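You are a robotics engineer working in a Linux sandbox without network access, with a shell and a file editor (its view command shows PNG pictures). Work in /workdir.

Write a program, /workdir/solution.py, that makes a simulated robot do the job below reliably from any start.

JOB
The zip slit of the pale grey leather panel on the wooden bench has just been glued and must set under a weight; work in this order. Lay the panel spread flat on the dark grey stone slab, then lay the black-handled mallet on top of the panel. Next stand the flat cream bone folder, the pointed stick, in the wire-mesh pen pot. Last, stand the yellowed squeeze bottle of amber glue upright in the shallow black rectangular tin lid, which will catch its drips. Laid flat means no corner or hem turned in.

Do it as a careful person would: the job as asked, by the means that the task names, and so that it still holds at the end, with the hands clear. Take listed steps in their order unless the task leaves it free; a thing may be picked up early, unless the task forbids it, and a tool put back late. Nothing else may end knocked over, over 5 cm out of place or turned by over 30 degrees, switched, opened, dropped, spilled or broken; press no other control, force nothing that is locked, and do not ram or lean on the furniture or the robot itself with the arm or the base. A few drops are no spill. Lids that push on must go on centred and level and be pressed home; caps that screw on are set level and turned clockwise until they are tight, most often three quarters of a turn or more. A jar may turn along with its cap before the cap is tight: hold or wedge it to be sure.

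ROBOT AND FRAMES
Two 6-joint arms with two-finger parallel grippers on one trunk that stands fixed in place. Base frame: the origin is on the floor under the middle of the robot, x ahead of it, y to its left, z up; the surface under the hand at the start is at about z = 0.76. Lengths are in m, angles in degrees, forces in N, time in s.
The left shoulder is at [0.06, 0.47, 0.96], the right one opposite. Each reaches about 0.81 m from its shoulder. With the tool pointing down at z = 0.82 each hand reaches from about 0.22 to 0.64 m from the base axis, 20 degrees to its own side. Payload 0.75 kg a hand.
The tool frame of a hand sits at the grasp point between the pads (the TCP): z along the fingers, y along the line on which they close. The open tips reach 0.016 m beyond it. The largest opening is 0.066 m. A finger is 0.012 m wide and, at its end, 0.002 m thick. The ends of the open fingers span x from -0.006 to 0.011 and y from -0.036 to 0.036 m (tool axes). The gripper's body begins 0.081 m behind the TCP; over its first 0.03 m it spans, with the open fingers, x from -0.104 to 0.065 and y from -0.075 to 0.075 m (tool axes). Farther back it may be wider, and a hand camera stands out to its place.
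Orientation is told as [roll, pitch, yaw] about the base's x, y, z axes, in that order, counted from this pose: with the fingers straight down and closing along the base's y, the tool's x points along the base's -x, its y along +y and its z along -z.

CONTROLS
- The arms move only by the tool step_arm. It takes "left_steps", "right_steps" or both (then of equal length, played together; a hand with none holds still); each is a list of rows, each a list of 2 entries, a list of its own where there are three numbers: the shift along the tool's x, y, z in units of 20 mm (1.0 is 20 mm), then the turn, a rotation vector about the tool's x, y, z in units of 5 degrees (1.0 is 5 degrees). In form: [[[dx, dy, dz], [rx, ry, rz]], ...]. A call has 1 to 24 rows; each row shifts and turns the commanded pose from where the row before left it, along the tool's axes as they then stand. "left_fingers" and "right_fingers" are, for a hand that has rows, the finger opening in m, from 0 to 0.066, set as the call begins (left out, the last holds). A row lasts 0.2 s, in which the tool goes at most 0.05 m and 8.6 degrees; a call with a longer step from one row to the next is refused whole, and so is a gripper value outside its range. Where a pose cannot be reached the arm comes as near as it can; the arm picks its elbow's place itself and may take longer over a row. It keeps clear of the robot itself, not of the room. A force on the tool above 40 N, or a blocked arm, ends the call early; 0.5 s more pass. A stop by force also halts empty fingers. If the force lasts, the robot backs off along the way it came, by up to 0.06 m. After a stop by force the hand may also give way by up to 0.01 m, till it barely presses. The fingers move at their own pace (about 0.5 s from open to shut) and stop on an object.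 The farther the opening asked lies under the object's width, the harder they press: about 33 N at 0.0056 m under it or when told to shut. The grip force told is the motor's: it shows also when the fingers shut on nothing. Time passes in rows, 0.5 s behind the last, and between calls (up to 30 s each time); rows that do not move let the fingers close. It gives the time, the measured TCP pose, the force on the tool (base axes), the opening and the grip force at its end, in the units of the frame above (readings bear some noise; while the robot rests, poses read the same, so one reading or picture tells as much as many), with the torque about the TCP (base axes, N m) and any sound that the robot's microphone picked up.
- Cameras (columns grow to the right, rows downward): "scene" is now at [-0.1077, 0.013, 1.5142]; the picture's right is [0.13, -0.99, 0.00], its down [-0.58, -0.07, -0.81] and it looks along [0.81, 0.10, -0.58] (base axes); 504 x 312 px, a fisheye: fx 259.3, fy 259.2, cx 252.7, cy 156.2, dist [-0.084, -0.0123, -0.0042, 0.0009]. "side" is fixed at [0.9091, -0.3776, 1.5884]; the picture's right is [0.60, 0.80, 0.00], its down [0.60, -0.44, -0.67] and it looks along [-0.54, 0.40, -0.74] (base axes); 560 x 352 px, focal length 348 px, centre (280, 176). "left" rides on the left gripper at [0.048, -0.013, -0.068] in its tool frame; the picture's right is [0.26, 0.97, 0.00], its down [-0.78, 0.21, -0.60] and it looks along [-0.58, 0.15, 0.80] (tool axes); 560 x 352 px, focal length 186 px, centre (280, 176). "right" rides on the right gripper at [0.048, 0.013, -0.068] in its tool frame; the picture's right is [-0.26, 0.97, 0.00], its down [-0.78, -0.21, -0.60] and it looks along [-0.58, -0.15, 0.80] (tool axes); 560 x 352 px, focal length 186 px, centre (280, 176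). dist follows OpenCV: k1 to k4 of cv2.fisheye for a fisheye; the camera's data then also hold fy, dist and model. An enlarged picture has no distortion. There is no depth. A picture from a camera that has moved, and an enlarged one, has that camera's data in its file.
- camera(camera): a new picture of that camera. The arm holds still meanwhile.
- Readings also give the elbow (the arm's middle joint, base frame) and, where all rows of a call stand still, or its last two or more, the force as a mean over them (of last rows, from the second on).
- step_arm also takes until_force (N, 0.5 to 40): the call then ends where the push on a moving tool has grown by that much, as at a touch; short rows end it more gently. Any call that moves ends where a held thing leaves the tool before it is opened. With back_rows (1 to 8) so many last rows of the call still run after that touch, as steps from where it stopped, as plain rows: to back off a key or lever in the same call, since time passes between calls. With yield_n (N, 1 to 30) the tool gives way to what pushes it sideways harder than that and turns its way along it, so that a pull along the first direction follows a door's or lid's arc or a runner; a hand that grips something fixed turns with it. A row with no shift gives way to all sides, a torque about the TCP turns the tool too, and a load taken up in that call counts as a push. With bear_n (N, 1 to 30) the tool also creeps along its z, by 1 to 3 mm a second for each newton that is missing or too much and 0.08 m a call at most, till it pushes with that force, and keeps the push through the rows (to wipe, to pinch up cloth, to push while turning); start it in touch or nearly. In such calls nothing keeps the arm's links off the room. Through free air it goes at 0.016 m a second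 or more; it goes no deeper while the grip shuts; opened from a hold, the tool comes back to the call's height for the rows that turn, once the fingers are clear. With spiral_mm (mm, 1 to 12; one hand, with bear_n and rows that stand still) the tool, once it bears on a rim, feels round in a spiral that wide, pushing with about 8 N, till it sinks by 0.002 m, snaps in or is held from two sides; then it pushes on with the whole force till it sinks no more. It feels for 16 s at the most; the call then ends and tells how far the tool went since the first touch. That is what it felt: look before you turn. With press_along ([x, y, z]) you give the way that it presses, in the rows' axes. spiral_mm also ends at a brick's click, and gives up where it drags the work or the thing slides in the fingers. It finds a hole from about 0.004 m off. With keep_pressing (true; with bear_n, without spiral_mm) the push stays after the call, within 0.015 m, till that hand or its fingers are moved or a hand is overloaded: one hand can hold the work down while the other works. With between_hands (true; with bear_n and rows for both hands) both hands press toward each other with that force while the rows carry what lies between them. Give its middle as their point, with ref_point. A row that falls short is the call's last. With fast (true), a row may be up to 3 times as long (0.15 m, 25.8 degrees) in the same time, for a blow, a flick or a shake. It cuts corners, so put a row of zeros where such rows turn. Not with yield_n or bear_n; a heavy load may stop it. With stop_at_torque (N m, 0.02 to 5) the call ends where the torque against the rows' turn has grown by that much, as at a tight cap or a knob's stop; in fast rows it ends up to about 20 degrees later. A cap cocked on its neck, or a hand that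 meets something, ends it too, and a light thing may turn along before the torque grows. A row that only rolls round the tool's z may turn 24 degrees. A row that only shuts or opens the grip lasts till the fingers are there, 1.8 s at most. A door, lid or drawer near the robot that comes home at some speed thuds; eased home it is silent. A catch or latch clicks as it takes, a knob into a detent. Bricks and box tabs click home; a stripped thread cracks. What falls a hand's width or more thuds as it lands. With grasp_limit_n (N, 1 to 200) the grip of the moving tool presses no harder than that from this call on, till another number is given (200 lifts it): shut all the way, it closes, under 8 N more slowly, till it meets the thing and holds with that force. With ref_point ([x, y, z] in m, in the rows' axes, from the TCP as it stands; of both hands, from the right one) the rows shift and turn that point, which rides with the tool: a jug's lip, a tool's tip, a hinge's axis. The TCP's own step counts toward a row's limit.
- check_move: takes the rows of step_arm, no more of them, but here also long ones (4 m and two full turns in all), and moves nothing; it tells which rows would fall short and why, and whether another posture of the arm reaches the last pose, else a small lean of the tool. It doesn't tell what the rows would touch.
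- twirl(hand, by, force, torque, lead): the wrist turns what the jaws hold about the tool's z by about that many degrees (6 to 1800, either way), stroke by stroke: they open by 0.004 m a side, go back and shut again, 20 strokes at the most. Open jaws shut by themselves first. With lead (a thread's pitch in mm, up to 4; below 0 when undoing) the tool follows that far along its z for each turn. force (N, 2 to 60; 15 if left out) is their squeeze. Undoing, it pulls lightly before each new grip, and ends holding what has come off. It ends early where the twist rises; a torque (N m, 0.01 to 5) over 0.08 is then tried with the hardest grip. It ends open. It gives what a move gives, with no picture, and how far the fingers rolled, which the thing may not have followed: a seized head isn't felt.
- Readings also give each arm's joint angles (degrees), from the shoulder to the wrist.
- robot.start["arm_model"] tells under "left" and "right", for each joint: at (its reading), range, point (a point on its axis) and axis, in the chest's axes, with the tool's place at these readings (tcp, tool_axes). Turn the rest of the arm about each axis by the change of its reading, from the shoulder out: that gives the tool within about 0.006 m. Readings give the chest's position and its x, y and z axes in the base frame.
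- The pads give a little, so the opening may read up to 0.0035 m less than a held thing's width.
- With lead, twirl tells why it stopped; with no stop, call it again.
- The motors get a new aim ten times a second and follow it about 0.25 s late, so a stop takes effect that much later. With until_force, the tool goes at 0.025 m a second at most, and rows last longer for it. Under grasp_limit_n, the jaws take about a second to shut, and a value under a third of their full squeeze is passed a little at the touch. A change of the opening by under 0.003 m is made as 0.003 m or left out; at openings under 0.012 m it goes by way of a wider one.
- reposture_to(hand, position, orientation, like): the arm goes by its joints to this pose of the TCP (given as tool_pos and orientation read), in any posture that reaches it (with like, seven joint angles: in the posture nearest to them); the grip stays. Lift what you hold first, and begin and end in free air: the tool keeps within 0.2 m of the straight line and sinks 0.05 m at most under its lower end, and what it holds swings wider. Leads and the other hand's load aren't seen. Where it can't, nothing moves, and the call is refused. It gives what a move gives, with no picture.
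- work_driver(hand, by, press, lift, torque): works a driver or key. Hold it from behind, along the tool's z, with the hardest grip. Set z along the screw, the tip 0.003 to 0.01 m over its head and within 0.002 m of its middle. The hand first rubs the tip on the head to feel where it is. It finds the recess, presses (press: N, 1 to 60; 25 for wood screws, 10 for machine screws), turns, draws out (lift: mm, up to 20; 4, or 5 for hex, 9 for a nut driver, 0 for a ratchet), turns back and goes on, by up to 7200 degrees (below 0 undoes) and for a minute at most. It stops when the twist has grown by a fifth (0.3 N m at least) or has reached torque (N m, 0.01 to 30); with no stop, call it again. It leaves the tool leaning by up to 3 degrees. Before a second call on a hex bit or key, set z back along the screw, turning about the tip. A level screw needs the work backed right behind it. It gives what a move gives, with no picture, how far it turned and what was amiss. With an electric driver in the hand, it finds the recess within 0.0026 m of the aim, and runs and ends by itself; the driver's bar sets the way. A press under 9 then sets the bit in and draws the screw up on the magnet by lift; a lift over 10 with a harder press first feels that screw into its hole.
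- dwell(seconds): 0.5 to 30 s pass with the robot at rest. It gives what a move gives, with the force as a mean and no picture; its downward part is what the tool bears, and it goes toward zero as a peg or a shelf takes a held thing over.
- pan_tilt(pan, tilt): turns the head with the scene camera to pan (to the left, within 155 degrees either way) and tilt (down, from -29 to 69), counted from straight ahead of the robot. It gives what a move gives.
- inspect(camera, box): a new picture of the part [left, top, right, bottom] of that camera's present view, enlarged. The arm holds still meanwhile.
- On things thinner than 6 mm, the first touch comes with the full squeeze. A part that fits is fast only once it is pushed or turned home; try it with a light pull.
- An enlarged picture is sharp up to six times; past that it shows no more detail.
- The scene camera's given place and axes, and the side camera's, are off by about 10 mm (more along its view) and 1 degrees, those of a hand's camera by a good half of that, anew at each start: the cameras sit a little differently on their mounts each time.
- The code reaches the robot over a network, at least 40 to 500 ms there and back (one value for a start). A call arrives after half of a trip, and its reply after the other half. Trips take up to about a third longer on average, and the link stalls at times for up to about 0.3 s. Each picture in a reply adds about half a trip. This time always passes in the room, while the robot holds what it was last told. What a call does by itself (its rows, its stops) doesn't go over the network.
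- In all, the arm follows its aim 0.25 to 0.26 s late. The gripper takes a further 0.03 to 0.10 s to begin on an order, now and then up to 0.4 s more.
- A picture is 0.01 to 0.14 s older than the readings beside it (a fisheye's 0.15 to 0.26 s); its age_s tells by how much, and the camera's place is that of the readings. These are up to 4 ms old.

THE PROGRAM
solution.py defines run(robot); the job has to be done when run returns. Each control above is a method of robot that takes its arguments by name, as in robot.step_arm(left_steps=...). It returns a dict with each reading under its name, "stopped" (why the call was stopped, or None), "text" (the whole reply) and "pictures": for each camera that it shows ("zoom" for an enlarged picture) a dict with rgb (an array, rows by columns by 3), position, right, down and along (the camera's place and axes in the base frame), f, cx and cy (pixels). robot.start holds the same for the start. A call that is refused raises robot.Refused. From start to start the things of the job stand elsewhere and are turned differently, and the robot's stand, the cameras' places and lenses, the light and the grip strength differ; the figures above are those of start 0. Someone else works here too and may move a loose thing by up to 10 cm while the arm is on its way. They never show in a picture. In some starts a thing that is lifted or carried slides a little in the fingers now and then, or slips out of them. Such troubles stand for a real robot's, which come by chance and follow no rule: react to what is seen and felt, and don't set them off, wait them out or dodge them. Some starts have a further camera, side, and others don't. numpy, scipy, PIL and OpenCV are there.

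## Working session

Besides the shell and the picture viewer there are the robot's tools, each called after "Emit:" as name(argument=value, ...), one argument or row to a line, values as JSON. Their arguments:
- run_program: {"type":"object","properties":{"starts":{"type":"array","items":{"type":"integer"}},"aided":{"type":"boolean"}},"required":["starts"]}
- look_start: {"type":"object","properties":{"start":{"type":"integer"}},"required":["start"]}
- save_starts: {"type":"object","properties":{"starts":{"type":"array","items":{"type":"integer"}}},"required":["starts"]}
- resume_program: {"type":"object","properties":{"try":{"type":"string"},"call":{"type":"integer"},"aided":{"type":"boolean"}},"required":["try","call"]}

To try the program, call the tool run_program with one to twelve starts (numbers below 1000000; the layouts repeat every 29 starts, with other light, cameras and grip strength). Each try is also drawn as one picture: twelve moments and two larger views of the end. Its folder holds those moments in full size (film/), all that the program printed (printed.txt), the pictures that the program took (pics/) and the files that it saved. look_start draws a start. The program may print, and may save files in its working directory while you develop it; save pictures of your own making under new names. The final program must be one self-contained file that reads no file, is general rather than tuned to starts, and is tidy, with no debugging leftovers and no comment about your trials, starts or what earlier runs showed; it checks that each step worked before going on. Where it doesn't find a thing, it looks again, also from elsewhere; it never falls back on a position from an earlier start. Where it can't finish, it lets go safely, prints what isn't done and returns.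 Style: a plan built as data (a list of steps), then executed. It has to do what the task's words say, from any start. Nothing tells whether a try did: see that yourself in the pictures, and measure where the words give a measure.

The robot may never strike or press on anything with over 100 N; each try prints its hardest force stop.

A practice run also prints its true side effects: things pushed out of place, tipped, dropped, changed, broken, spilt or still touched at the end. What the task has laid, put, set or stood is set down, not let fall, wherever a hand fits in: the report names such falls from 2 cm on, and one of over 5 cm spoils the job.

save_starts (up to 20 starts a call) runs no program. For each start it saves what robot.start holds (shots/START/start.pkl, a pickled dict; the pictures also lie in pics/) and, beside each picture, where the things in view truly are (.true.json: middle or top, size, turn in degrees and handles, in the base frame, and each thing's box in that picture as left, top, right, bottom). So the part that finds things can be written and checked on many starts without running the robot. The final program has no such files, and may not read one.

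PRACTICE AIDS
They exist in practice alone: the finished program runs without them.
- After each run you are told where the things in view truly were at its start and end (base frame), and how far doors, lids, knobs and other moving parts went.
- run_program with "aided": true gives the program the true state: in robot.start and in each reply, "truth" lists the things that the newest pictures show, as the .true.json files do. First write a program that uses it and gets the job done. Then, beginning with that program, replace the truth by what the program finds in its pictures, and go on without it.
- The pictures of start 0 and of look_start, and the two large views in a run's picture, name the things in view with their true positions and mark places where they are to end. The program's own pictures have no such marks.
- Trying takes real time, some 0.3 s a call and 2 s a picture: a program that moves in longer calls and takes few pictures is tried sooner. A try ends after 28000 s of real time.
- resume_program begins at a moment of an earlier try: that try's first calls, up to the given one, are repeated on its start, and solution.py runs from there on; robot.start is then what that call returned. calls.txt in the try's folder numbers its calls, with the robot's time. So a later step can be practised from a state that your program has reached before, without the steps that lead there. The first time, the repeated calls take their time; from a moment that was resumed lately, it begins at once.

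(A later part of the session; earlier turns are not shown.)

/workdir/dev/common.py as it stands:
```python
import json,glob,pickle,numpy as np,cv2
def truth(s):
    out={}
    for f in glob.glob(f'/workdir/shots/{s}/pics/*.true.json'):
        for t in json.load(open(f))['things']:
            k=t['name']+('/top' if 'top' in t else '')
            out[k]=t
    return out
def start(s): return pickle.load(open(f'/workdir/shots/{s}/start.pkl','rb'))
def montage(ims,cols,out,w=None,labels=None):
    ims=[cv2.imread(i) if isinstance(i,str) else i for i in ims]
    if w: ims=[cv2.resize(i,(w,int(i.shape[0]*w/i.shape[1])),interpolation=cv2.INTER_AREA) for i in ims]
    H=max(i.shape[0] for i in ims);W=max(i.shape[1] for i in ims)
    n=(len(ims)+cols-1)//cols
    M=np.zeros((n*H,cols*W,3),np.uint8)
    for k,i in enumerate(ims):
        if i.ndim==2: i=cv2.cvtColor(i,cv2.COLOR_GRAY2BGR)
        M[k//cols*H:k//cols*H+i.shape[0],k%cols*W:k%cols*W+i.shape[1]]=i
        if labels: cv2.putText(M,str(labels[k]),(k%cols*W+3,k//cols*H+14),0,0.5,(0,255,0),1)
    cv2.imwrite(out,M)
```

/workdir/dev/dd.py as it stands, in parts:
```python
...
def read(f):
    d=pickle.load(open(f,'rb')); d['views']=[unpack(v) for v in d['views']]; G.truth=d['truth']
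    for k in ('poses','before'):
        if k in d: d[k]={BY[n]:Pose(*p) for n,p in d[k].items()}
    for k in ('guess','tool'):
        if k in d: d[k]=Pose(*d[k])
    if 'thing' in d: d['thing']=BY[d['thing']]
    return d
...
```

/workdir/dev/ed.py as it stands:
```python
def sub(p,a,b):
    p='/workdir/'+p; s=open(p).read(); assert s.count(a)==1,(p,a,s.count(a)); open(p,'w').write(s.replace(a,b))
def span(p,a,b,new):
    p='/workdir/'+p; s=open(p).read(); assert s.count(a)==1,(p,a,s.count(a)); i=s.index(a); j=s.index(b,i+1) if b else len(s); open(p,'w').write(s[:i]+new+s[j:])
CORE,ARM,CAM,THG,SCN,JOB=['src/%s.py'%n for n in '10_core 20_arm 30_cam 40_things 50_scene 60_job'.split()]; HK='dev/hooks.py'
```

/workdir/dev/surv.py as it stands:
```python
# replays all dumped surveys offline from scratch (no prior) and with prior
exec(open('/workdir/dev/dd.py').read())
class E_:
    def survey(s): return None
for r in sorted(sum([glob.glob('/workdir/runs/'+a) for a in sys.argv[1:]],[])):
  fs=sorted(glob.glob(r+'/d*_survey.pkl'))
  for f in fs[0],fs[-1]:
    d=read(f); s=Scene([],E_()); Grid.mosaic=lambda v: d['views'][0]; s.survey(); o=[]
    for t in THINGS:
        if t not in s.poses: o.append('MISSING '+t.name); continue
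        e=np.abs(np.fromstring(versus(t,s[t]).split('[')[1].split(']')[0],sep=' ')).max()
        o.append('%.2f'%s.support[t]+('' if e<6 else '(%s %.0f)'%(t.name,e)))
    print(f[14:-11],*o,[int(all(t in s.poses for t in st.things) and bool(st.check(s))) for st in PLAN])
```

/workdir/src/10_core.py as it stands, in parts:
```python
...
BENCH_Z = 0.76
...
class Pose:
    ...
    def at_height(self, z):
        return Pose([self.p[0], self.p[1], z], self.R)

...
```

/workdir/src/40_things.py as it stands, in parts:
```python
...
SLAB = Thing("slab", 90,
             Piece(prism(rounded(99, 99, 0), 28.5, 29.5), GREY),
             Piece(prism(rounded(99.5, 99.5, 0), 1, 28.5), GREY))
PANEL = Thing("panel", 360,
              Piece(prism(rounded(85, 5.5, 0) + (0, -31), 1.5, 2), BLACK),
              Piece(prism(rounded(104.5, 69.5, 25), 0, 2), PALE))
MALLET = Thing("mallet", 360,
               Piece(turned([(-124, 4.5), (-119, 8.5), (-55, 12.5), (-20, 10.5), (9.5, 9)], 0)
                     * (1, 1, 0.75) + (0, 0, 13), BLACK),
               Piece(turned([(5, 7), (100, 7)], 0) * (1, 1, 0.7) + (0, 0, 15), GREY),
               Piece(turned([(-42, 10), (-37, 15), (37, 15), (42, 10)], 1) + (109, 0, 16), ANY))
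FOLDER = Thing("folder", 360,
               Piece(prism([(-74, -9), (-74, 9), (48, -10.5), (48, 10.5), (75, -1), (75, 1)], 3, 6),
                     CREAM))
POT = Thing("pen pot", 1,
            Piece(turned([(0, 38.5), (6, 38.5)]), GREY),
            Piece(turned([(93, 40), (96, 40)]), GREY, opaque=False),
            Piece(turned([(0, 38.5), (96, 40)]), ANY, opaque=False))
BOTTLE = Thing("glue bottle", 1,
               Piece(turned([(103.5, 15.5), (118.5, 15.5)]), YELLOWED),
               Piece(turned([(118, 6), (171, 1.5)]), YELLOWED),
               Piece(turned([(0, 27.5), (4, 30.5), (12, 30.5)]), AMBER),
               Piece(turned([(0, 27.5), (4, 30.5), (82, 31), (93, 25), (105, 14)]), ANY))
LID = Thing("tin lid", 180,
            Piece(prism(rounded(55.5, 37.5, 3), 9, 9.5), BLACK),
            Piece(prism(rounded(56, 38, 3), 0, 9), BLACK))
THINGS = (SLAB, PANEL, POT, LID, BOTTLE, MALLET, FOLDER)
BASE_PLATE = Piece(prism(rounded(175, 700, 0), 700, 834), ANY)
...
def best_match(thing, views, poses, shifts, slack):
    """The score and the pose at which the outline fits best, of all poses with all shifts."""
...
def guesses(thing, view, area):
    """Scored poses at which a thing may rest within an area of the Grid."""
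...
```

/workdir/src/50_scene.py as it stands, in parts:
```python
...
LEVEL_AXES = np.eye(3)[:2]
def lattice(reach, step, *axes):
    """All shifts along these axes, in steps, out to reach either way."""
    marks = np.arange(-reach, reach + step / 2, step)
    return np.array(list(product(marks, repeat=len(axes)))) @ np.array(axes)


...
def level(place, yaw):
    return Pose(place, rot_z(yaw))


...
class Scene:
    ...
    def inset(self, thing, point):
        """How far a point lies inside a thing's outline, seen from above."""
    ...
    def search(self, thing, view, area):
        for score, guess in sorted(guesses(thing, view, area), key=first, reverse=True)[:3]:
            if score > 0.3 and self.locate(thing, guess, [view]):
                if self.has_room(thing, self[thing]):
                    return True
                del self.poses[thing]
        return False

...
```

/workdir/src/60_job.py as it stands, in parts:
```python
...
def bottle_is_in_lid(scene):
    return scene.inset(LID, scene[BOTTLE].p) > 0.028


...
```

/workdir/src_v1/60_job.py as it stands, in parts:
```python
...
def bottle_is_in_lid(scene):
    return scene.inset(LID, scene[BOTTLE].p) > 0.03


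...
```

```bash
cd /workdir && for f in runs/021*/log.txt; do grep grain $f | awk '{printf "%s ",$3}'; echo; done | grep -v '^$'; python - <<'E'
exec(open('dev/ed.py').read())
sub(THG,'THINGS = (SLAB, PANEL, POT, LID, BOTTLE, MALLET, FOLDER)','THINGS = (SLAB, PANEL, POT, BOTTLE, LID, MALLET, FOLDER)')
sub(SCN,'''        for score, guess in sorted(guesses(thing, view, area), key=first, reverse=True)[:3]:
            if score > 0.3 and''','''        found = guesses(thing, view, area)
        if thing is LID and BOTTLE in self.poses:
            under = [level(self[BOTTLE].p, yaw).at_height(BENCH_Z) for yaw in range(0, 180, 5)]
            found.append(best_match(LID, [view], under, lattice(0.024, 0.004, *LEVEL_AXES), 0.004))
        for score, guess in sorted(found, key=first, reverse=True)[:3]:
            if score > 0.43 and''')
sub(JOB,'scene.inset(LID, scene[BOTTLE].p) > 0.028','scene.inset(LID, scene[BOTTLE].p) > 0.03')
E
python dev/surv.py '021_start1*' | grep -v d001; cat dev/plantest.py; grep -h "wall" runs/021*/log.txt
```

```text
192 231 140 126 176 239 73 105 155 242 
183 224 118 111 219 230 80 106 190 243 
189 159 126 81 209 190 85 78 181 176 
174 182 94 96 171 189 79 91 161 172 
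165 191 117 117 214 214 91 90 179 234 
143 157 113 81 175 184 43 88 139 204 
197 200 108 112 205 188 86 67 206 219 
159 155 105 85 181 169 66 62 176 194 
218 175 131 106 258 223 104 83 220 225 
021_start1/d044 0.72 0.83(panel 6) 0.94 0.96 0.81 0.98 0.00 [1, 1, 1, 1, 1]
021_start10/d047 0.73 0.92 0.97 0.99(glue bottle 8) 0.72 0.96 0.00 [1, 1, 1, 1, 1]
021_start11/d034 0.88 0.88 0.98 0.93(glue bottle 6) 0.76 0.97 0.00 [1, 1, 1, 1, 1]
021_start12/d042 0.86(slab 8) 0.79 0.95(pen pot 12) 0.98(glue bottle 13) 0.70(tin lid 7) 0.99(mallet 6) 0.00(folder 11) [1, 1, 1, 1, 1]
021_start15/d039 0.66 0.87(panel 6) 0.92 0.97 0.92 0.96 0.00(folder 39) [1, 1, 1, 1, 1]
import sys,time; sys.path.insert(0,'/workdir/dev')
from common import *
for f in sorted(glob.glob('/workdir/src/*.py')): exec(compile(open(f).read(),f,'exec'))
np.set_printoptions(precision=2,suppress=True,linewidth=220)
NAMES={SLAB:'granite slab',PANEL:'bag panel in work',LID:'lift-off lid of the ink pad',POT:'pen pot',BOTTLE:'used glue bottle',MALLET:'two-faced mallet',FOLDER:'blunt bone folder'}
class Fake:
    def __init__(s,st): s.start=st; s.Refused=KeyError
LOG=[]
def follow(a,poses,**o):
    if poses: a.read_joints=a.linkage.inverse(poses[-1]); a.read=poses[-1]
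def play(a,rows,*r,**k):
    P=a.pose
    for d,t in rows: P=P*Pose(0.02*np.array(d))
    if P.gap(a.pose)[0]>0: LOG.append('drag%d>%d'%(100*a.reach(a.pose),100*a.reach(P)))
    follow(a,[P])
Arm.follow=follow; Arm.play=play; Arm.press=Arm.check_hold=lambda *a,**k:None
Arm.touch=lambda a,g,f: a.move(g)
Eyes.__init__=lambda *a:None
Scene.survey=lambda *a,**k:None; Scene.has_stayed=lambda *a:True; Scene.confirm=lambda s,t,*a:s[t]; Scene.grip_seen=lambda s,t,a,g:g
def tilt(P): return round(np.degrees(np.arccos(np.clip(-P.R[2,2],-1,1))))
def spots(job,thing,near):
    S=[vec(x,y,.76) for x in np.arange(.3,.8,.03) for y in np.arange(-.4,.25,.03)]; w=np.linalg.norm(thing.corners[:,:2],axis=1).max()+.02
    return sorted([p for p in S if clearance(np.array([[*p[:2],.77,0]]),job.scene.poses)>w],key=lambda p:np.linalg.norm(p-near))
Job.free_spots=spots
_rf=Job.reach_for
def rf(job,a,t,g,*r,**k): LOG.append('%s%d/%d'%(a.side[0],tilt(g),abs(np.degrees(g.R[2,1])))); _rf(job,a,t,g,*r,**k)
Job.reach_for=rf
_c=Load.route_to
def route_to(l,t,h):
    r=_c(l,t,h)
    if r: LOG.append('h%d t%d'%(100*(max((p*l.grip.inverse()).apply(l.thing.corners)[:,2].min() for p in r)-.76),tilt(r[-1])))
    return r
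Load.route_to=route_to
rng=np.random.default_rng(int(sys.argv[2]) if len(sys.argv)>2 else 0)
for s in eval(sys.argv[1]):
    T=truth(s); T.setdefault(NAMES[LID],dict(centre=[.47,-.3],yaw=90)); job=Job(Fake(start(s))); sc=job.scene; out=[]
    for t in THINGS: tr=T[NAMES[t]]; sc.poses[t]=level([*tr['centre'][:2],.76],tr.get('yaw',9)+90*(t in(MALLET,PANEL)))
    if len(sys.argv)>2:
        for t in THINGS:
            for _ in range(20):
                P=sc[t].shifted(heading(rng.uniform(0,360))*rng.uniform(.04,.1))
                if rng.random()<.3: break
                if P.p[0]>.27 and clearance(np.pad(P.apply(t.skin),((0,0),(0,1))),sc.without(t))>.012: sc.poses[t]=P; break
    for a in job.arms: a.follow([rest_pose(a)])
    t0=time.time()
    for st in PLAN:
        LOG.clear()
        try:
            st.do(job); job.rest()
            if st.things[0] is PANEL: sc.poses[PANEL]=panel_target(sc)
            elif sc[st.things[0]].p[2]<.761: LOG.append('RELAY'); st.do(job); job.rest()
        except Failed as e:
            LOG.append('FAIL '+str(e))
            for a in job.arms: a.follow([rest_pose(a)])
        out.append(' '.join(LOG))
    print(s,' | '.join(out),'%.0fs'%(time.time()-t0))
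424 wall 690.4626975059509 cpu 101.789654477
299 wall 608.4465718269348 cpu 33.247243034
384 wall 731.8513538837433 cpu 38.806461613
218 wall 496.72166180610657 cpu 29.10251341
298 wall 610.6916069984436 cpu 41.409476518
364 wall 664.8528759479523 cpu 33.434503426
309 wall 667.4358069896698 cpu 46.983365012
295 wall 606.2643649578094 cpu 34.040119646
344 wall 700.5813307762146 cpu 35.150673576
349 wall 697.1656231880188 cpu 36.282263708
331 wall 667.6862034797668 cpu 34.577675607
348 wall 610.1792287826538 cpu 37.548074978
```

```bash
cd /workdir && ls && wc -l src/*.py && cat dev/t1.py && cat dev/plantest.py && cat dev/ed.py
```

```text
dev
pics
runs
shots
solution.py
src
src_v1
src_v2
start0
  155 src/10_core.py
  216 src/20_arm.py
  263 src/30_cam.py
  249 src/40_things.py
  404 src/50_scene.py
  383 src/60_job.py
 1670 total
def tweak():
    G.opt.update(snap=0,moves=1)
    G.opt['drop']={2:{PANEL:[.33],BOTTLE:[-.04]}}.get(G.sid,{})
import sys,time; sys.path.insert(0,'/workdir/dev')
from common import *
for f in sorted(glob.glob('/workdir/src/*.py')): exec(compile(open(f).read(),f,'exec'))
np.set_printoptions(precision=2,suppress=True,linewidth=220)
NAMES={SLAB:'granite slab',PANEL:'bag panel in work',LID:'lift-off lid of the ink pad',POT:'pen pot',BOTTLE:'used glue bottle',MALLET:'two-faced mallet',FOLDER:'blunt bone folder'}
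class Fake:
    def __init__(s,st): s.start=st; s.Refused=KeyError
LOG=[]
def follow(a,poses,**o):
    if poses: a.read_joints=a.linkage.inverse(poses[-1]); a.read=poses[-1]
def play(a,rows,*r,**k):
    P=a.pose
    for d,t in rows: P=P*Pose(0.02*np.array(d))
    if P.gap(a.pose)[0]>0: LOG.append('drag%d>%d'%(100*a.reach(a.pose),100*a.reach(P)))
    follow(a,[P])
Arm.follow=follow; Arm.play=play; Arm.press=Arm.check_hold=lambda *a,**k:None
Arm.touch=lambda a,g,f: a.move(g)
Eyes.__init__=lambda *a:None
Scene.survey=lambda *a,**k:None; Scene.has_stayed=lambda *a:True; Scene.confirm=lambda s,t,*a:s[t]; Scene.grip_seen=lambda s,t,a,g:g
def tilt(P): return round(np.degrees(np.arccos(np.clip(-P.R[2,2],-1,1))))
def spots(job,thing,near):
    S=[vec(x,y,.76) for x in np.arange(.3,.8,.03) for y in np.arange(-.4,.25,.03)]; w=np.linalg.norm(thing.corners[:,:2],axis=1).max()+.02
    return sorted([p for p in S if clearance(np.array([[*p[:2],.77,0]]),job.scene.poses)>w],key=lambda p:np.linalg.norm(p-near))
Job.free_spots=spots
_rf=Job.reach_for
def rf(job,a,t,g,*r,**k): LOG.append('%s%d/%d'%(a.side[0],tilt(g),abs(np.degrees(g.R[2,1])))); _rf(job,a,t,g,*r,**k)
Job.reach_for=rf
_c=Load.route_to
def route_to(l,t,h):
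    r=_c(l,t,h)
    if r: LOG.append('h%d t%d'%(100*(max((p*l.grip.inverse()).apply(l.thing.corners)[:,2].min() for p in r)-.76),tilt(r[-1])))
    return r
Load.route_to=route_to
rng=np.random.default_rng(int(sys.argv[2]) if len(sys.argv)>2 else 0)
for s in eval(sys.argv[1]):
    T=truth(s); T.setdefault(NAMES[LID],dict(centre=[.47,-.3],yaw=90)); job=Job(Fake(start(s))); sc=job.scene; out=[]
    for t in THINGS: tr=T[NAMES[t]]; sc.poses[t]=level([*tr['centre'][:2],.76],tr.get('yaw',9)+90*(t in(MALLET,PANEL)))
    if len(sys.argv)>2:
        for t in THINGS:
            for _ in range(20):
                P=sc[t].shifted(heading(rng.uniform(0,360))*rng.uniform(.04,.1))
                if rng.random()<.3: break
                if P.p[0]>.27 and clearance(np.pad(P.apply(t.skin),((0,0),(0,1))),sc.without(t))>.012: sc.poses[t]=P; break
    for a in job.arms: a.follow([rest_pose(a)])
    t0=time.time()
    for st in PLAN:
        LOG.clear()
        try:
            st.do(job); job.rest()
            if st.things[0] is PANEL: sc.poses[PANEL]=panel_target(sc)
            elif sc[st.things[0]].p[2]<.761: LOG.append('RELAY'); st.do(job); job.rest()
        except Failed as e:
            LOG.append('FAIL '+str(e))
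            for a in job.arms: a.follow([rest_pose(a)])
        out.append(' '.join(LOG))
    print(s,' | '.join(out),'%.0fs'%(time.time()-t0))
def sub(p,a,b):
    p='/workdir/'+p; s=open(p).read(); assert s.count(a)==1,(p,a,s.count(a)); open(p,'w').write(s.replace(a,b))
def span(p,a,b,new):
    p='/workdir/'+p; s=open(p).read(); assert s.count(a)==1,(p,a,s.count(a)); i=s.index(a); j=s.index(b,i+1) if b else len(s); open(p,'w').write(s[:i]+new+s[j:])
CORE,ARM,CAM,THG,SCN,JOB=['src/%s.py'%n for n in '10_core 20_arm 30_cam 40_things 50_scene 60_job'.split()]; HK='dev/hooks.py'
```

```bash
cd /workdir && cat src/60_job.py
```

```text
# ---------------------------------------------------------------- moving things

class Load:
    """A thing in a hand; grip is the tool's pose in the thing's axes."""

    def __init__(self, scene, arm, thing, grip):
        self.scene, self.arm, self.thing, self.grip = scene, arm, thing, grip
        self.origin = scene[thing]

    def track(self):
        self.arm.check_hold(self.thing)
        self.scene.poses[self.thing] = self.arm.pose * self.grip.inverse()

    def look(self):
        """Sees how the thing now sits in the fingers."""
        self.track()
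        self.grip = self.scene.grip_seen(self.thing, self.arm, self.grip)
        self.track()

    def draw_in(self):
        """Slides a heavy thing along the bench to where the shoulder has the strength to raise it."""
        arm, obstacles = self.arm, self.scene.without(self.thing)
        start = self.origin * self.grip
        inward = bearing(arm.linkage.shoulder - start.p)
        ends = [start]
        for turn in (0, -25, 25, -50, 50):
            end = start
            while arm.reach(end) > HOIST_REACH:
                end = end.shifted(0.005 * heading(inward + turn))
                balls = loaded_balls(arm, [end], self.thing, self.grip)
                if arm.leeway(end) < 3 or clearance(balls, obstacles) < 0.02:
                    break
                ends.append(end)
        shift = min(ends, key=lambda end: max(arm.reach(end), HOIST_REACH)).p - start.p
        if shift.any():
            arm.play(rows_between(arm.pose, arm.pose.shifted(shift), np.linalg.norm(shift) / 0.004))
            self.track()
            self.origin = self.scene[self.thing].at_height(self.origin.p[2])

    def lift(self):
        self.track()
        if self.thing is MALLET and self.origin.p[2] < BENCH_Z + 0.002:
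            self.draw_in()
        for _ in range(2):
            self.arm.move((self.origin * self.grip).shifted(LIFT * UP), step=0.008)
        self.look()

    def route_to(self, target, hover):
        goal = (target * self.grip).shifted(hover * UP)
        return loaded_route(self.arm, self.arm.pose, goal, self.thing, self.grip,
                            self.scene.without(self.thing))

    def carry(self, targets, hover):
        """Brings the thing over the best of these costed targets, and gives that one."""
        arm, thing = self.arm, self.thing
        options = placings([(0, arm, self.grip)], arm.pose * self.grip.inverse(), targets,
                           SNUG[thing], self.scene.without(thing, PANEL))
        for *_, target in islice(options, 12):
            route = self.route_to(target, hover)
            if route:
                arm.follow(route)
                self.track()
                return target
        raise Failed(f"there is no clear way for the {thing.name}")

    def set_down(self, target):
        """Lowers the thing till it bears on its ground, and lets go."""
        self.look()
        arm, goal = self.arm, target * self.grip
        for height, step in ((0.016, 0.008), (0.006, 0.004), (-0.002, 0.002)):
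            arm.move(goal.shifted(height * UP), step=step, turn=3)
        if arm.pose.p[2] > goal.p[2] + 0.002:
            arm.move(goal, step=0.002)
        if standoff(self.thing, self.grip):
            arm.fingers(SNUG[self.thing])
            arm.move(goal.backed(standoff(self.thing, self.grip)))
        arm.fingers(OPENING[self.thing])
        self.scene.poses[self.thing] = target
        arm.move(goal.backed(APPROACH), step=0.015)


# x and y (to the hand's own side) of the places from which the hands look for what the head misses
LOOKOUTS = [(0.32, 0.3), (0.5, 0.3), (0.45, 0.08), (0.3, 0.08)]


class Job:
    """The robot's arms, its cameras and what they have seen, with the moves that all steps share."""

    def __init__(self, robot):
        self.arms = [Arm(robot, side) for side in ("left", "right")]
        self.eyes = Eyes(robot, self.arms)
        self.scene = Scene(self.arms, self.eyes)
        self.troubles = (Failed, robot.Refused)
        self.load = None

    def travel(self, arm, goal, opening=None):
        arm.follow(empty_route(arm, arm.pose, goal, self.scene.poses), opening=opening)

    def rest(self):
        for arm in self.arms:
            if arm.pose.gap(rest_pose(arm))[0] > 0.04:
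                self.travel(arm, rest_pose(arm))

    def look(self, needed):
        """Surveys the bench; what is needed and not seen is sought with the hands' cameras."""
        scene = self.scene
        scene.survey()
        for arm, (x, y) in product(self.arms, LOOKOUTS):
            missing = [thing for thing in needed if thing not in scene.poses]
            if missing:
                self.travel(arm, Pose([x, y * arm.sign, 1.0], FINGERS_DOWN), FULL_OPEN)
                view = self.eyes.hand(arm)
                for thing in missing:
                    scene.search(thing, view, scene.bench & Grid.within(view.pose.p, 0.4))
                self.rest()

    def free_spots(self, thing, near):
        """Places of bare bench with room for a thing, the nearest first."""
        wood = cv2.medianBlur(np.uint8(bare_wood(self.scene.top_view.rgb)), 7)
        room = cv2.distanceTransform(wood, cv2.DIST_L2, 3) * Grid.CELL
        wanted = np.linalg.norm(thing.corners[:, :2], axis=1).max() + 0.02
        spots = Grid.places(30 * np.argwhere(room[::30, ::30] > wanted)[:, ::-1])
        return sorted(spots, key=lambda spot: np.linalg.norm(spot - near))

    def put_back(self):
        """Sets down what a hand still holds: where it came from, or on a free spot nearby."""
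        load, self.load = self.load, None
        if load and load.arm.holding:
            places = [load.origin] + [Pose(spot, load.origin.R)
                                      for spot in self.free_spots(load.thing, load.origin.p)[:20]]
            targets = [(1000 * load.origin.gap(place)[0], place)
                       for place in places if self.scene.has_room(load.thing, place)]
            load.set_down(load.carry(targets, LIFT))

    def let_go(self):
        """Lowers whatever is still held till it touches, and opens the hand."""
        for arm in self.arms:
            if arm.holding:
                arm.play(rows_between(arm.pose, arm.pose.at_height(BENCH_Z + 0.03)), until_force=25)
                arm.fingers(arm.opening + 0.02)

    def plan_move(self, thing, source, targets, hover):
        """The arm, grip and target with which a thing goes from source to a target, or None."""
        obstacles = self.scene.without(thing, PANEL)
        options = moves(self.arms, source, GRIPS[thing], targets, SNUG[thing], obstacles)
        lowest, best = np.inf, None
        for cost, arm, grip, target in islice(options, 25):
            if cost > lowest - 5:
                break
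            start, goal = (source * grip).shifted(LIFT * UP), (target * grip).shifted(hover * UP)
            route = loaded_route(arm, start, goal, thing, grip, obstacles)
            if route:
                cost += 400 * (max(pose.p[2] for pose in route) - max(start.p[2], goal.p[2]))
                if cost < lowest:
                    lowest, best = cost, (arm, grip, target)
        return best

    def plan_relay(self, thing, targets, hover):
        """A move to a free spot from which the thing can then be taken to a target."""
        for spot in self.free_spots(thing, vec(0.52, -0.05, BENCH_Z))[:30]:
            good = [yaw for yaw in range(0, thing.period, 30)
                    if self.plan_move(thing, level(spot, yaw), targets, hover)]
            stops = [(0, level(spot, yaw)) for yaw in range(0, 360, 15) if yaw % thing.period in good]
            move = stops and self.plan_move(thing, self.scene[thing], stops, LIFT)
            if move:
                return move
        raise Failed(f"the {thing.name} is out of reach")

    def reach_for(self, arm, thing, grip, opening, short=0.0):
        """Brings the open hand to its grip, watching on the way that the thing stays in place."""
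        goal = (self.scene[thing] * grip).backed(APPROACH)
        route = empty_route(arm, arm.pose, goal, self.scene.poses)
        near = [pose for pose in route if pose.gap(goal)[0] < 0.13]
        for leg in route[:-len(near)], near[:len(near) // 2], near[len(near) // 2:]:
            arm.follow(leg, opening=opening)
            self.scene.confirm(thing, arm)
        arm.move((self.scene[thing] * grip).backed(0.032), step=0.012)
        arm.move((self.scene.confirm(thing, arm) * grip).backed(0.012), step=0.012)
        goal = (self.scene[thing] * grip).backed(short)
        arm.move(goal.backed(0.004), step=0.004)
        for _ in range(3):
            arm.move(goal, step=0.002)
            if abs((goal.p - arm.pose.p) @ goal.R[:, 2]) < 0.0018:
                break

    def pick_up(self, arm, thing, grip):
        self.reach_for(arm, thing, grip, OPENING[thing], standoff(thing, grip))
        if standoff(thing, grip):
            arm.fingers(SNUG[thing])
            arm.move(self.scene[thing] * grip, step=0.002)
        arm.fingers(SHUT[thing])
        if not arm.holding:
            arm.misses.append(self.scene[thing] * grip)
        self.load = Load(self.scene, arm, thing, grip)
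        self.load.lift()
        return self.load

    def move_thing(self, thing, base, targets, hover=LIFT):
        """Takes a thing to the best of the targets, which are costed poses in the axes of base."""
        scene = self.scene

        def placed():
            return [(cost, scene[base] * target) for cost, target in targets]

        move = self.plan_move(thing, scene[thing], placed(), hover)
        arm, grip, target = move or self.plan_relay(thing, placed(), hover)
        load = self.pick_up(arm, thing, grip)
        for _ in range(3):
            scene.survey(held=thing)
            if not move:
                return load.set_down(load.carry([(0, target)], LIFT))
            target = load.carry(placed(), hover)
            if scene.has_stayed(base, arm):
                return load.set_down(target)
            load.carry([(0, load.origin)], LIFT)
        raise Moved(f"the {base.name} is no longer where it was")


# ---------------------------------------------------------------- the panel

PANEL_PITCHES = (0, -12, 12, -24, 24)

# Height, distance still to go and length of a row, for each leg on which the panel is laid down
LAYING_LEGS = [(0.065, 0.12, 0.012), (0.035, 0.03, 0.012), (0.02, 0, 0.008), (0.004, 0, 0.008)]
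UNFOLDING_LEGS = [(0.2, 0.12, 0.015), (0.16, 0.16, 0.015), (0.1, 0.1, 0.012), *LAYING_LEGS[1:]]


def panel_target(scene):
    """The middle of the slab, along the side of it that is nearest to the panel's own bearing."""
    yaw = bearing(scene[PANEL].R[:, 0])
    yaw += wrap(bearing(scene[SLAB].R[:, 0]) - yaw, 90)
    return level(scene[SLAB].p, yaw).at_height(SLAB_TOP)


def plan_panel_move(job, spot, yaws, targets):
    """The arm, grip and target for moving the panel with both fingertips on it at a spot."""
    grips = low_grips([0, 0, 0], OPENING[PANEL], 0, PANEL_PITCHES)
    grips = [(3 * cost, level(spot, yaw) * grip) for cost, grip in grips for yaw in yaws]
    for _, *move in moves(job.arms, job.scene[PANEL], grips, targets, OPENING[PANEL],
                          job.scene.without(PANEL, SLAB)):
        return move
    raise Failed("the panel is out of reach")


def pull_panel_onto_slab(job):
    """Pinches up the end that is nearer the slab and draws it across, so that the rest trails flat."""
    scene = job.scene
    slab = scene[SLAB].at_height(SLAB_TOP)
    end = np.sign(scene[PANEL].inverse().apply(slab.p)[0])
    spots = [PINCH_SPOT * (share * end, 1, 1) for share in (1, 1.1, 0.85, 0.7, 0.55)]
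    spot = max(spots, key=lambda spot: min(abs(scene.inset(SLAB, scene[PANEL].apply(spot))), 0.016))
    course = bearing(slab.p - scene[PANEL].apply(-spot))
    targets = []
    for yaw, pitch, short in product(range(0, 360, 90), PANEL_PITCHES, (0, 0.02, 0.04)):
        target = slab * level([0, 0, 0], yaw) * Pose([-end * short, 0, 0])
        swerve = abs(wrap(bearing(end * target.R[:, 0]) - course))
        targets.append((2 * swerve + abs(pitch) + 1000 * short,
                        turned_about(target, target.apply(spot), pitch * target.R[:, 1])))
    arm, grip, target = plan_panel_move(job, spot, [0], targets)

    job.reach_for(arm, PANEL, grip, OPENING[PANEL], short=0.001)
    if not scene.has_stayed(SLAB, arm):
        raise Moved("the slab is no longer where it was")
    arm.press(22)
    arm.fingers(0.0)
    for _ in range(2):
        arm.move((scene[PANEL] * grip).at_height(SLAB_TOP + 0.09), step=0.012)
    goal, ahead = target * grip, heading(bearing(end * target.R[:, 0]))
    hang_free = scene.inset(SLAB, scene[PANEL].p) > 0 or not scene.support[PANEL]
    for height, to_go, step in UNFOLDING_LEGS if hang_free else LAYING_LEGS:
        arm.check_hold(PANEL)
        arm.move(raised(arm, goal.shifted(height * UP - to_go * ahead), 0), step=step, turn=4)
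    arm.fingers(OPENING[PANEL])
    smooth_crease(arm, goal)


def smooth_crease(arm, pinch):
    """Presses down the ridge that the pinch has left, with the shut fingertips."""
    arm.move(pinch.shifted(0.025 * UP), step=0.015)
    arm.fingers(0.004)
    arm.move(pinch.shifted(0.012 * UP), step=0.006)
    arm.move(pinch.shifted(0.001 * UP), step=0.003)
    arm.press(18)
    arm.move(pinch.backed(APPROACH), step=0.015)


def panel_is_on_slab(scene):
    open_out = mallet_is_on_panel(scene) or scene.face_shows_all_round()
    return open_out and scene.inset(SLAB, scene[PANEL].p) > 0.04


def centre_panel(job):
    """Slides the panel under two fingertips."""
    arm, grip, target = plan_panel_move(job, PINCH_SPOT * (0, 1, 1), [0, 45, 90, 135],
                                        [(0, panel_target(job.scene))])
    job.reach_for(arm, PANEL, grip, OPENING[PANEL], short=0.001)
    arm.play([STILL] * 3, bear_n=4)
    arm.move((target * grip).at_height(arm.pose.p[2]), step=0.004, turn=2, bear_n=4)
    arm.move(arm.pose.backed(APPROACH), step=0.015)


def panel_lies_flat(scene):
    distance, angle = scene[PANEL].gap(panel_target(scene))
    slack = 2 if mallet_is_on_panel(scene) else 1
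    return distance < 0.012 * slack and angle < 8 * slack and panel_is_on_slab(scene)


# ---------------------------------------------------------------- mallet, folder and bottle

def lay_mallet(job):
    """Its weight goes over the panel's middle, its head near the slit, its handle out of the way."""
    scene, targets = job.scene, []
    for yaw in range(0, 360, 10):
        target = level([0, 0, PANEL_THICKNESS], yaw) * Pose([-0.045, 0, 0])
        off_slit = abs(target.apply(MALLET_HEAD)[1] - SLIT_SIDE)
        shadow = (scene[PANEL] * target).at_height(BENCH_Z).apply(MALLET.skin)
        crowding = max(0.08 - clearance(as_balls(shadow), scene.without(MALLET, PANEL, SLAB)), 0)
        targets.append((500 * off_slit + 40 * target.R[1, 0] ** 4 + 1500 * crowding, target))
    job.move_thing(MALLET, PANEL, targets)


def mallet_is_on_panel(scene):
    return (MALLET in scene.poses
            and scene.inset(PANEL, scene[MALLET].apply([MALLET.middle, MALLET_HEAD])).min() > 0.012)


def stand_folder(job):
    targets = [(0, leaning_folder(yaw, 16, gap=0.005).shifted(0.003 * UP))
               for yaw in range(0, 360, 15)]
    job.move_thing(FOLDER, POT, targets, hover=0.12)


def stand_bottle(job):
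    targets = [(0, level([0, 0, FLOOR_THICKNESS], yaw)) for yaw in range(0, 360, 15)]
    job.move_thing(BOTTLE, LID, targets)


def bottle_is_in_lid(scene):
    return scene.inset(LID, scene[BOTTLE].p) > 0.03


# ---------------------------------------------------------------- the plan

Step = namedtuple("Step", "what things do check")

PLAN = [
    Step("bring the panel onto the slab", (PANEL, SLAB), pull_panel_onto_slab, panel_is_on_slab),
    Step("spread the panel flat on the slab", (PANEL, SLAB), centre_panel, panel_lies_flat),
    Step("lay the mallet on the panel", (MALLET, PANEL), lay_mallet, mallet_is_on_panel),
    Step("stand the bone folder in the pen pot", (FOLDER, POT), stand_folder, Scene.folder_is_in_pot),
    Step("stand the glue bottle in the tin lid", (BOTTLE, LID), stand_bottle, bottle_is_in_lid),
]
ATTEMPTS = 8


def is_done(job, step):
    return all(thing in job.scene.poses for thing in step.things) and step.check(job.scene)


def carry_out(job, step):
    """Tries a step till a look with empty hands shows it done."""
    for _ in range(ATTEMPTS):
        if is_done(job, step):
            break
        for action in (step.do, Job.put_back, Job.let_go, Job.rest, lambda job: job.look(step.things)):
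            try:
                action(job)
            except job.troubles as trouble:
                print(f"While trying to {step.what}: {trouble}.")
    return is_done(job, step)


def run(robot):
    job = Job(robot)
    calibrate(job.arms, job.eyes)
    job.look(THINGS)
    for step in PLAN:
        if not carry_out(job, step):
            break
    left = [step.what for step in PLAN if not is_done(job, step)]
    print("Not done: " + "; ".join(left) + "." if left else "The job is done.")
```

```bash
cd /workdir && sed -i 's/    for a in job.arms: a.follow(\[rest_pose(a)\])\n    t0/XX/' dev/plantest.py && python - <<'E'
exec(open('dev/ed.py').read())
sub('dev/plantest.py',"    if len(sys.argv)>2:\n","    for t in THINGS: sc.support[t]=1\n    if len(sys.argv)>2:\n")
E
nproc; (timeout 550 python dev/plantest.py 'range(0,10)' > /tmp/p1.txt 2>&1 & timeout 550 python dev/plantest.py 'range(10,20)' > /tmp/p2.txt 2>&1 & timeout 550 python dev/plantest.py 'range(20,29)' > /tmp/p3.txt 2>&1 & wait); cat /tmp/p1.txt /tmp/p2.txt /tmp/p3.txt
```

```text
2
0 l0/0 | l0/0 | l40/0 drag68>61 h6 t40 | l14/0 h12 t60 | l80/0 h3 t80 3s
1 r0/0 | l0/0 | r30/0 drag65>61 h6 t30 | l14/0 h12 t60 | r72/0 h3 t72 4s
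2 r0/0 | r0/0 | r21/7 drag62>61 h19 t21 | l7/0 h13 t67 | r46/0 h3 t46 23s
3 r0/0 | l0/0 | r19/15 drag62>61 h6 t19 | l35/0 h13 t39 | l80/0 h6 t80 5s
4 r0/0 | r0/0 | r37/30 drag68>61 h6 t37 | l14/0 h15 t60 | r46/0 h3 t46 7s
5 r0/0 | r0/0 | r20/0 drag62>61 h6 t20 | l14/0 h12 t60 | l46/0 h3 t46 RELAY r34/0 h3 t34 10s
6 r0/0 | l0/0 | r20/0 h6 t20 | l7/0 h12 t67 | r80/0 h3 t80 4s
7 r0/0 | r0/0 | r40/0 drag68>67 h7 t40 | l35/0 h13 t39 | l56/0 h3 t56 RELAY r46/0 h3 t46 8s
8 r0/0 | r0/0 | r48/36 drag69>61 h6 t48 | l21/0 h12 t53 | r80/0 h3 t80 2s
9 r0/0 | r0/0 | r19/15 drag64>61 h6 t19 | l35/0 h13 t39 | r46/0 h3 t46 15s
10 r0/0 | l0/0 | r10/0 h6 t10 | l0/0 h15 t74 | l64/0 h3 t64 RELAY r22/0 h3 t22 13s
11 r0/0 | r0/0 | r32/30 drag64>61 h6 t32 | l0/0 h15 t74 | r72/0 h3 t72 6s
12 r0/0 | r0/0 | r40/0 drag65>61 h7 t40 | l0/0 h12 t74 | l64/0 h3 t64 RELAY r34/0 h3 t34 14s
13 r12/0 | l12/0 | r19/15 drag62>61 h6 t19 | l35/0 h15 t39 | l64/0 h3 t64 RELAY r46/0 h3 t46 8s
14 r0/0 | l0/0 | r41/36 drag70>61 h7 t41 | l14/0 h12 t60 | r80/0 h3 t80 3s
15 r0/0 | r0/0 | r0/0 h6 t0 | l0/0 h13 t74 | r56/0 h3 t56 5s
16 r0/0 | r0/0 | r0/0 h6 t0 | l0/0 h12 t74 | r56/0 h3 t56 7s
17 l24/0 | l0/0 | r43/15 drag68>61 h7 t43 | l35/0 h12 t39 | l56/0 h3 t56 RELAY r22/0 h3 t22 10s
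18 r0/0 | r0/0 | r20/0 h6 t20 | l21/0 h15 t53 | r72/0 h3 t72 4s
19 r0/0 | r0/0 | r31/7 drag65>61 h6 t31 | l14/0 h12 t60 | r64/0 h3 t64 5s
20 r0/0 | r0/0 | r0/0 h6 t0 | l35/0 h13 t39 | r64/0 h3 t64 4s
21 r0/0 | r0/0 | r41/7 drag70>61 h6 t41 | l0/0 h12 t74 | r46/0 h3 t46 5s
22 r0/0 | r0/0 | r20/0 h6 t20 | l28/0 h12 t46 | l56/0 h3 t56 RELAY r34/0 h3 t34 13s
23 r0/0 | l0/0 | r37/30 drag67>61 h6 t37 | l14/0 h12 t60 | l64/0 h3 t64 RELAY r22/0 h3 t22 11s
24 r0/0 | l0/0 | r20/0 h6 t20 | l35/0 h13 t39 | l80/0 h3 t80 3s
25 r0/0 | r0/0 | r32/30 drag66>61 h6 t32 | l21/0 h15 t53 | r64/0 h3 t64 5s
26 l12/0 | l0/0 | r40/0 drag66>61 h6 t40 | l14/0 h15 t60 | l46/0 h3 t46 RELAY r22/0 h3 t22 10s
27 l12/0 | l0/0 | r40/0 drag69>61 h6 t40 | l35/0 h15 t39 | l46/0 h3 t46 RELAY r22/0 h3 t22 9s
28 r0/0 | r0/0 | r20/0 h6 t20 | l35/0 h13 t39 | r72/0 h3 t72 5s
```

```bash
cd /workdir && cat src/30_cam.py | sed -n 95,263p
```

```text
    @classmethod
    def warp(cls, view, image, z=BENCH_Z):
        corner = vec(*cls.ORIGIN, z) - view.pose.p
        to_picture = view.K @ view.pose.R.T @ np.column_stack(
            [[0, cls.CELL, 0], [cls.CELL, 0, 0], corner])
        return cv2.warpPerspective(image, to_picture, cls.SHAPE[::-1],
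                                   flags=cv2.INTER_LINEAR | cv2.WARP_INVERSE_MAP)

    @classmethod
    def mosaic(cls, views):
        """Pictures taken from one place, joined into one that looks straight down."""
        total = np.zeros(cls.SHAPE + (3,), np.float32)
        weights = np.full(cls.SHAPE + (1,), 1e-6, np.float32)
        for view in views:
            ramps = [np.minimum(np.arange(n), np.arange(n)[::-1]) for n in view.rgb.shape[:2]]
            weight = cls.warp(view, np.minimum.outer(*ramps).astype(np.float32))[..., None]
            total += weight * cls.warp(view, view.rgb)
            weights += weight
        eye = views[0].pose.p
        joined = View(total / weights, Pose(eye, rot_z(-90) @ FINGERS_DOWN),
                      (eye[2] - BENCH_Z) / cls.CELL, cls.cells(eye))
        joined.arm_balls = views[0].arm_balls
        return joined


class Eyes:
    """Takes pictures and gives them their cameras' true poses."""

    def __init__(self, robot, arms):
        self.robot, self.arms = robot, arms
        self.head_error = np.zeros(6)
        robot.pan_tilt(pan=0, tilt=50)
        robot.dwell(seconds=0.5)
        self.fisheye = robot.camera(camera="scene")["pictures"]["scene"]

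    def view_of(self, picture):
        view = View.of(picture)
        view.arm_balls = np.vstack([arm.balls(arm.pose, arm.opening) for arm in self.arms])
        return view

    def head(self, place, radius):
        """An enlarged picture from the head of what lies within radius of a place."""
        lens = self.fisheye
        x, y, z = View.of(lens).pose.inverse().apply(place)
        angle = np.arctan2(np.hypot(x, y), z)
        bent = angle * np.polyval([*lens["dist"][::-1], 1], angle ** 2)
        middle = vec(lens["cx"], lens["cy"]) + lens["f"] * bent * unit(vec(x, y) + 1e-9)
        half = max(lens["f"] * radius / np.linalg.norm([x, y, z]), 36)
        middle = np.clip(middle, half, vec(*lens["rgb"].shape[1::-1]) - half)
        box = [int(round(v)) for v in (*(middle - half), *(middle + half))]
        view = self.view_of(self.robot.inspect(camera="scene", box=box)["pictures"]["zoom"])
        view.pose = nudged(view.told, self.head_error)
        return view

    def survey(self):
        """Enlarged pictures that together cover the part of the bench within reach."""
        spots = [(0.32, y) for y in (-0.42, -0.14, 0.14, 0.42)]
        spots += [(0.64, y) for y in (-0.46, -0.15, 0.15, 0.46)]
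        return [self.head(vec(x, y, BENCH_Z), 0.18) for x, y in spots]

    def hand(self, arm):
        view = self.view_of(self.robot.camera(camera=arm.side)["pictures"][arm.side])
        view.mount, view.joints = arm.read.inverse() * view.told, arm.read_joints
        view.pose = arm.pose * nudged(view.mount, arm.mount_error)
        return view


# ---------------------------------------------------------------- self-calibration

def wood_grain(top_view):
    """The fine pattern of the bare bench in a top view, and where it is seen."""
    seen = cv2.erode(bare_wood(top_view).astype(np.float32), np.ones((7, 7), np.uint8))
    grey = np.log(top_view.astype(np.float32).mean(axis=2) + 10) * seen

    def smooth(sigma):
        weight = np.maximum(cv2.GaussianBlur(seen, (0, 0), sigma), 1e-3)
        return cv2.GaussianBlur(grey, (0, 0), sigma) / weight

    grain = (smooth(1.3) - smooth(4)) * seen
    scale = 1.3 * abs(grain).sum() / (seen.sum() + 1) + 1e-9
    return np.clip(grain / scale, -2.5, 2.5).astype(np.float32), seen


def match_grain(view, reference):
    """Pixels of a hand's picture and the cells of the head's top view with the same grain."""
    half = 20
    for search, slack in ((70, 3.0), (10, 1.5)):
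        grain, seen = wood_grain(Grid.warp(view, view.rgb))
        below = Grid.cells(view.pose.p)
        reach = 1.5 * (view.pose.p[2] - BENCH_Z) / Grid.CELL
        pairs = []
        for row in range(half, Grid.SHAPE[0] - half, 30):
            for col in range(half, Grid.SHAPE[1] - half, 30):
                window = np.s_[row - half:row + half + 1, col - half:col + half + 1]
                if np.hypot(*(below - (col, row))) > reach or seen[window].mean() < 0.7:
                    continue
                top, left = max(row - half - search, 0), max(col - half - search, 0)
                around = reference[top:row + half + search + 1, left:col + half + search + 1]
                score = cv2.matchTemplate(around, grain[window], cv2.TM_CCORR)
                _, peak, _, (x, y) = cv2.minMaxLoc(score)
                inside = 0 < x < score.shape[1] - 1 and 0 < y < score.shape[0] - 1
                if inside and peak > 0.2 * np.sum(grain[window] ** 2):
                    pairs.append((col, row, left + half + x + peak_shift(*score[y, x - 1:x + 2]),
                                  top + half + y + peak_shift(*score[y - 1:y + 2, x])))
        if len(pairs) < 15:
            return None
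        own, found = np.hsplit(np.array(pairs, float), 2)
        agree = cv2.findHomography(own, found, cv2.RANSAC, slack, maxIters=5000)[1].ravel() > 0
        if agree.sum() < 15:
            return None
        pixels, places = view.project(Grid.places(own[agree])), Grid.places(found[agree])
        rays = view.rays(pixels)
        fit = least_squares(
            lambda e: 1000 * (hit_plane(nudged(view.pose, e), rays, BENCH_Z) - places).ravel(),
            np.zeros(6), loss="soft_l1")
        view.pose = nudged(view.pose, fit.x)
    return rays, places


def peak_shift(before, at, after):
    return 0.5 * (before - after) / np.minimum(before + after - 2 * at, -1e-9)


def rest_pose(arm):
    return Pose([0.25, 0.5 * arm.sign, 1.05], FINGERS_DOWN)


# x, y (to the hand's own side), yaw, pitch and roll of the poses from which the hands look
CALIBRATION_POSES = [(0.40, 0.33, 0, 15, -30), (0.30, 0.18, 0, -30, 0), (0.50, 0.18, 45, 15, -30),
                     (0.48, 0.21, -120, 15, -15), (0.45, 0.30, -120, -30, 15)]


def calibrate(arms, eyes):
    """Finds joint offsets and camera errors that make all cameras agree on the bench's grain."""
    move_both(arms, [rest_pose(arm) for arm in arms])
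    views = eyes.survey()
    head = views[0]
    reference, _ = wood_grain(Grid.mosaic(views).rgb)
    sightings = []
    for x, y, yaw, pitch, roll in CALIBRATION_POSES:
        move_both(arms, [Pose([x, y * arm.sign, 1.0], rot_y(pitch) @ rot_x(roll * arm.sign)
                              @ rot_z(yaw * arm.sign) @ FINGERS_DOWN) for arm in arms])
        move_both(arms, [arm.pose for arm in arms])
        for index, arm in enumerate(arms):
            view = eyes.hand(arm)
            match = match_grain(view, reference)
            if match:
                sightings.append((index, view, match[0], head.pose.inverse().apply(match[1])))
    move_both(arms, [rest_pose(arm) for arm in arms])

    spread = vec(10, 10, 15, 1, 1, 1, *[2, 1, 1, 4, 1.5, 4, 5, 5, 5, 0.6, 0.6, 0.6] * 2)

    def misfit(errors):
        head_error, *others = errors.reshape(5, 6)
        parts = [errors / spread]
        for index, view, rays, head_rays in sightings:
            tool = arms[index].linkage.forward(view.joints + others[2 * index])
            camera = tool * nudged(view.mount, others[2 * index + 1])
            apart = (hit_plane(camera, rays, BENCH_Z)
                     - hit_plane(nudged(head.told, head_error), head_rays, BENCH_Z))
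            parts.append(1000 * apart[:, :2].ravel())
        return np.concatenate(parts)

    fit = least_squares(misfit, np.zeros(30), x_scale=spread)
    fit = least_squares(misfit, fit.x, x_scale=spread, loss="soft_l1")
    eyes.head_error, *others = fit.x.reshape(5, 6)
    for index, arm in enumerate(arms):
        arm.offsets, arm.mount_error = others[2 * index:2 * index + 2]
```

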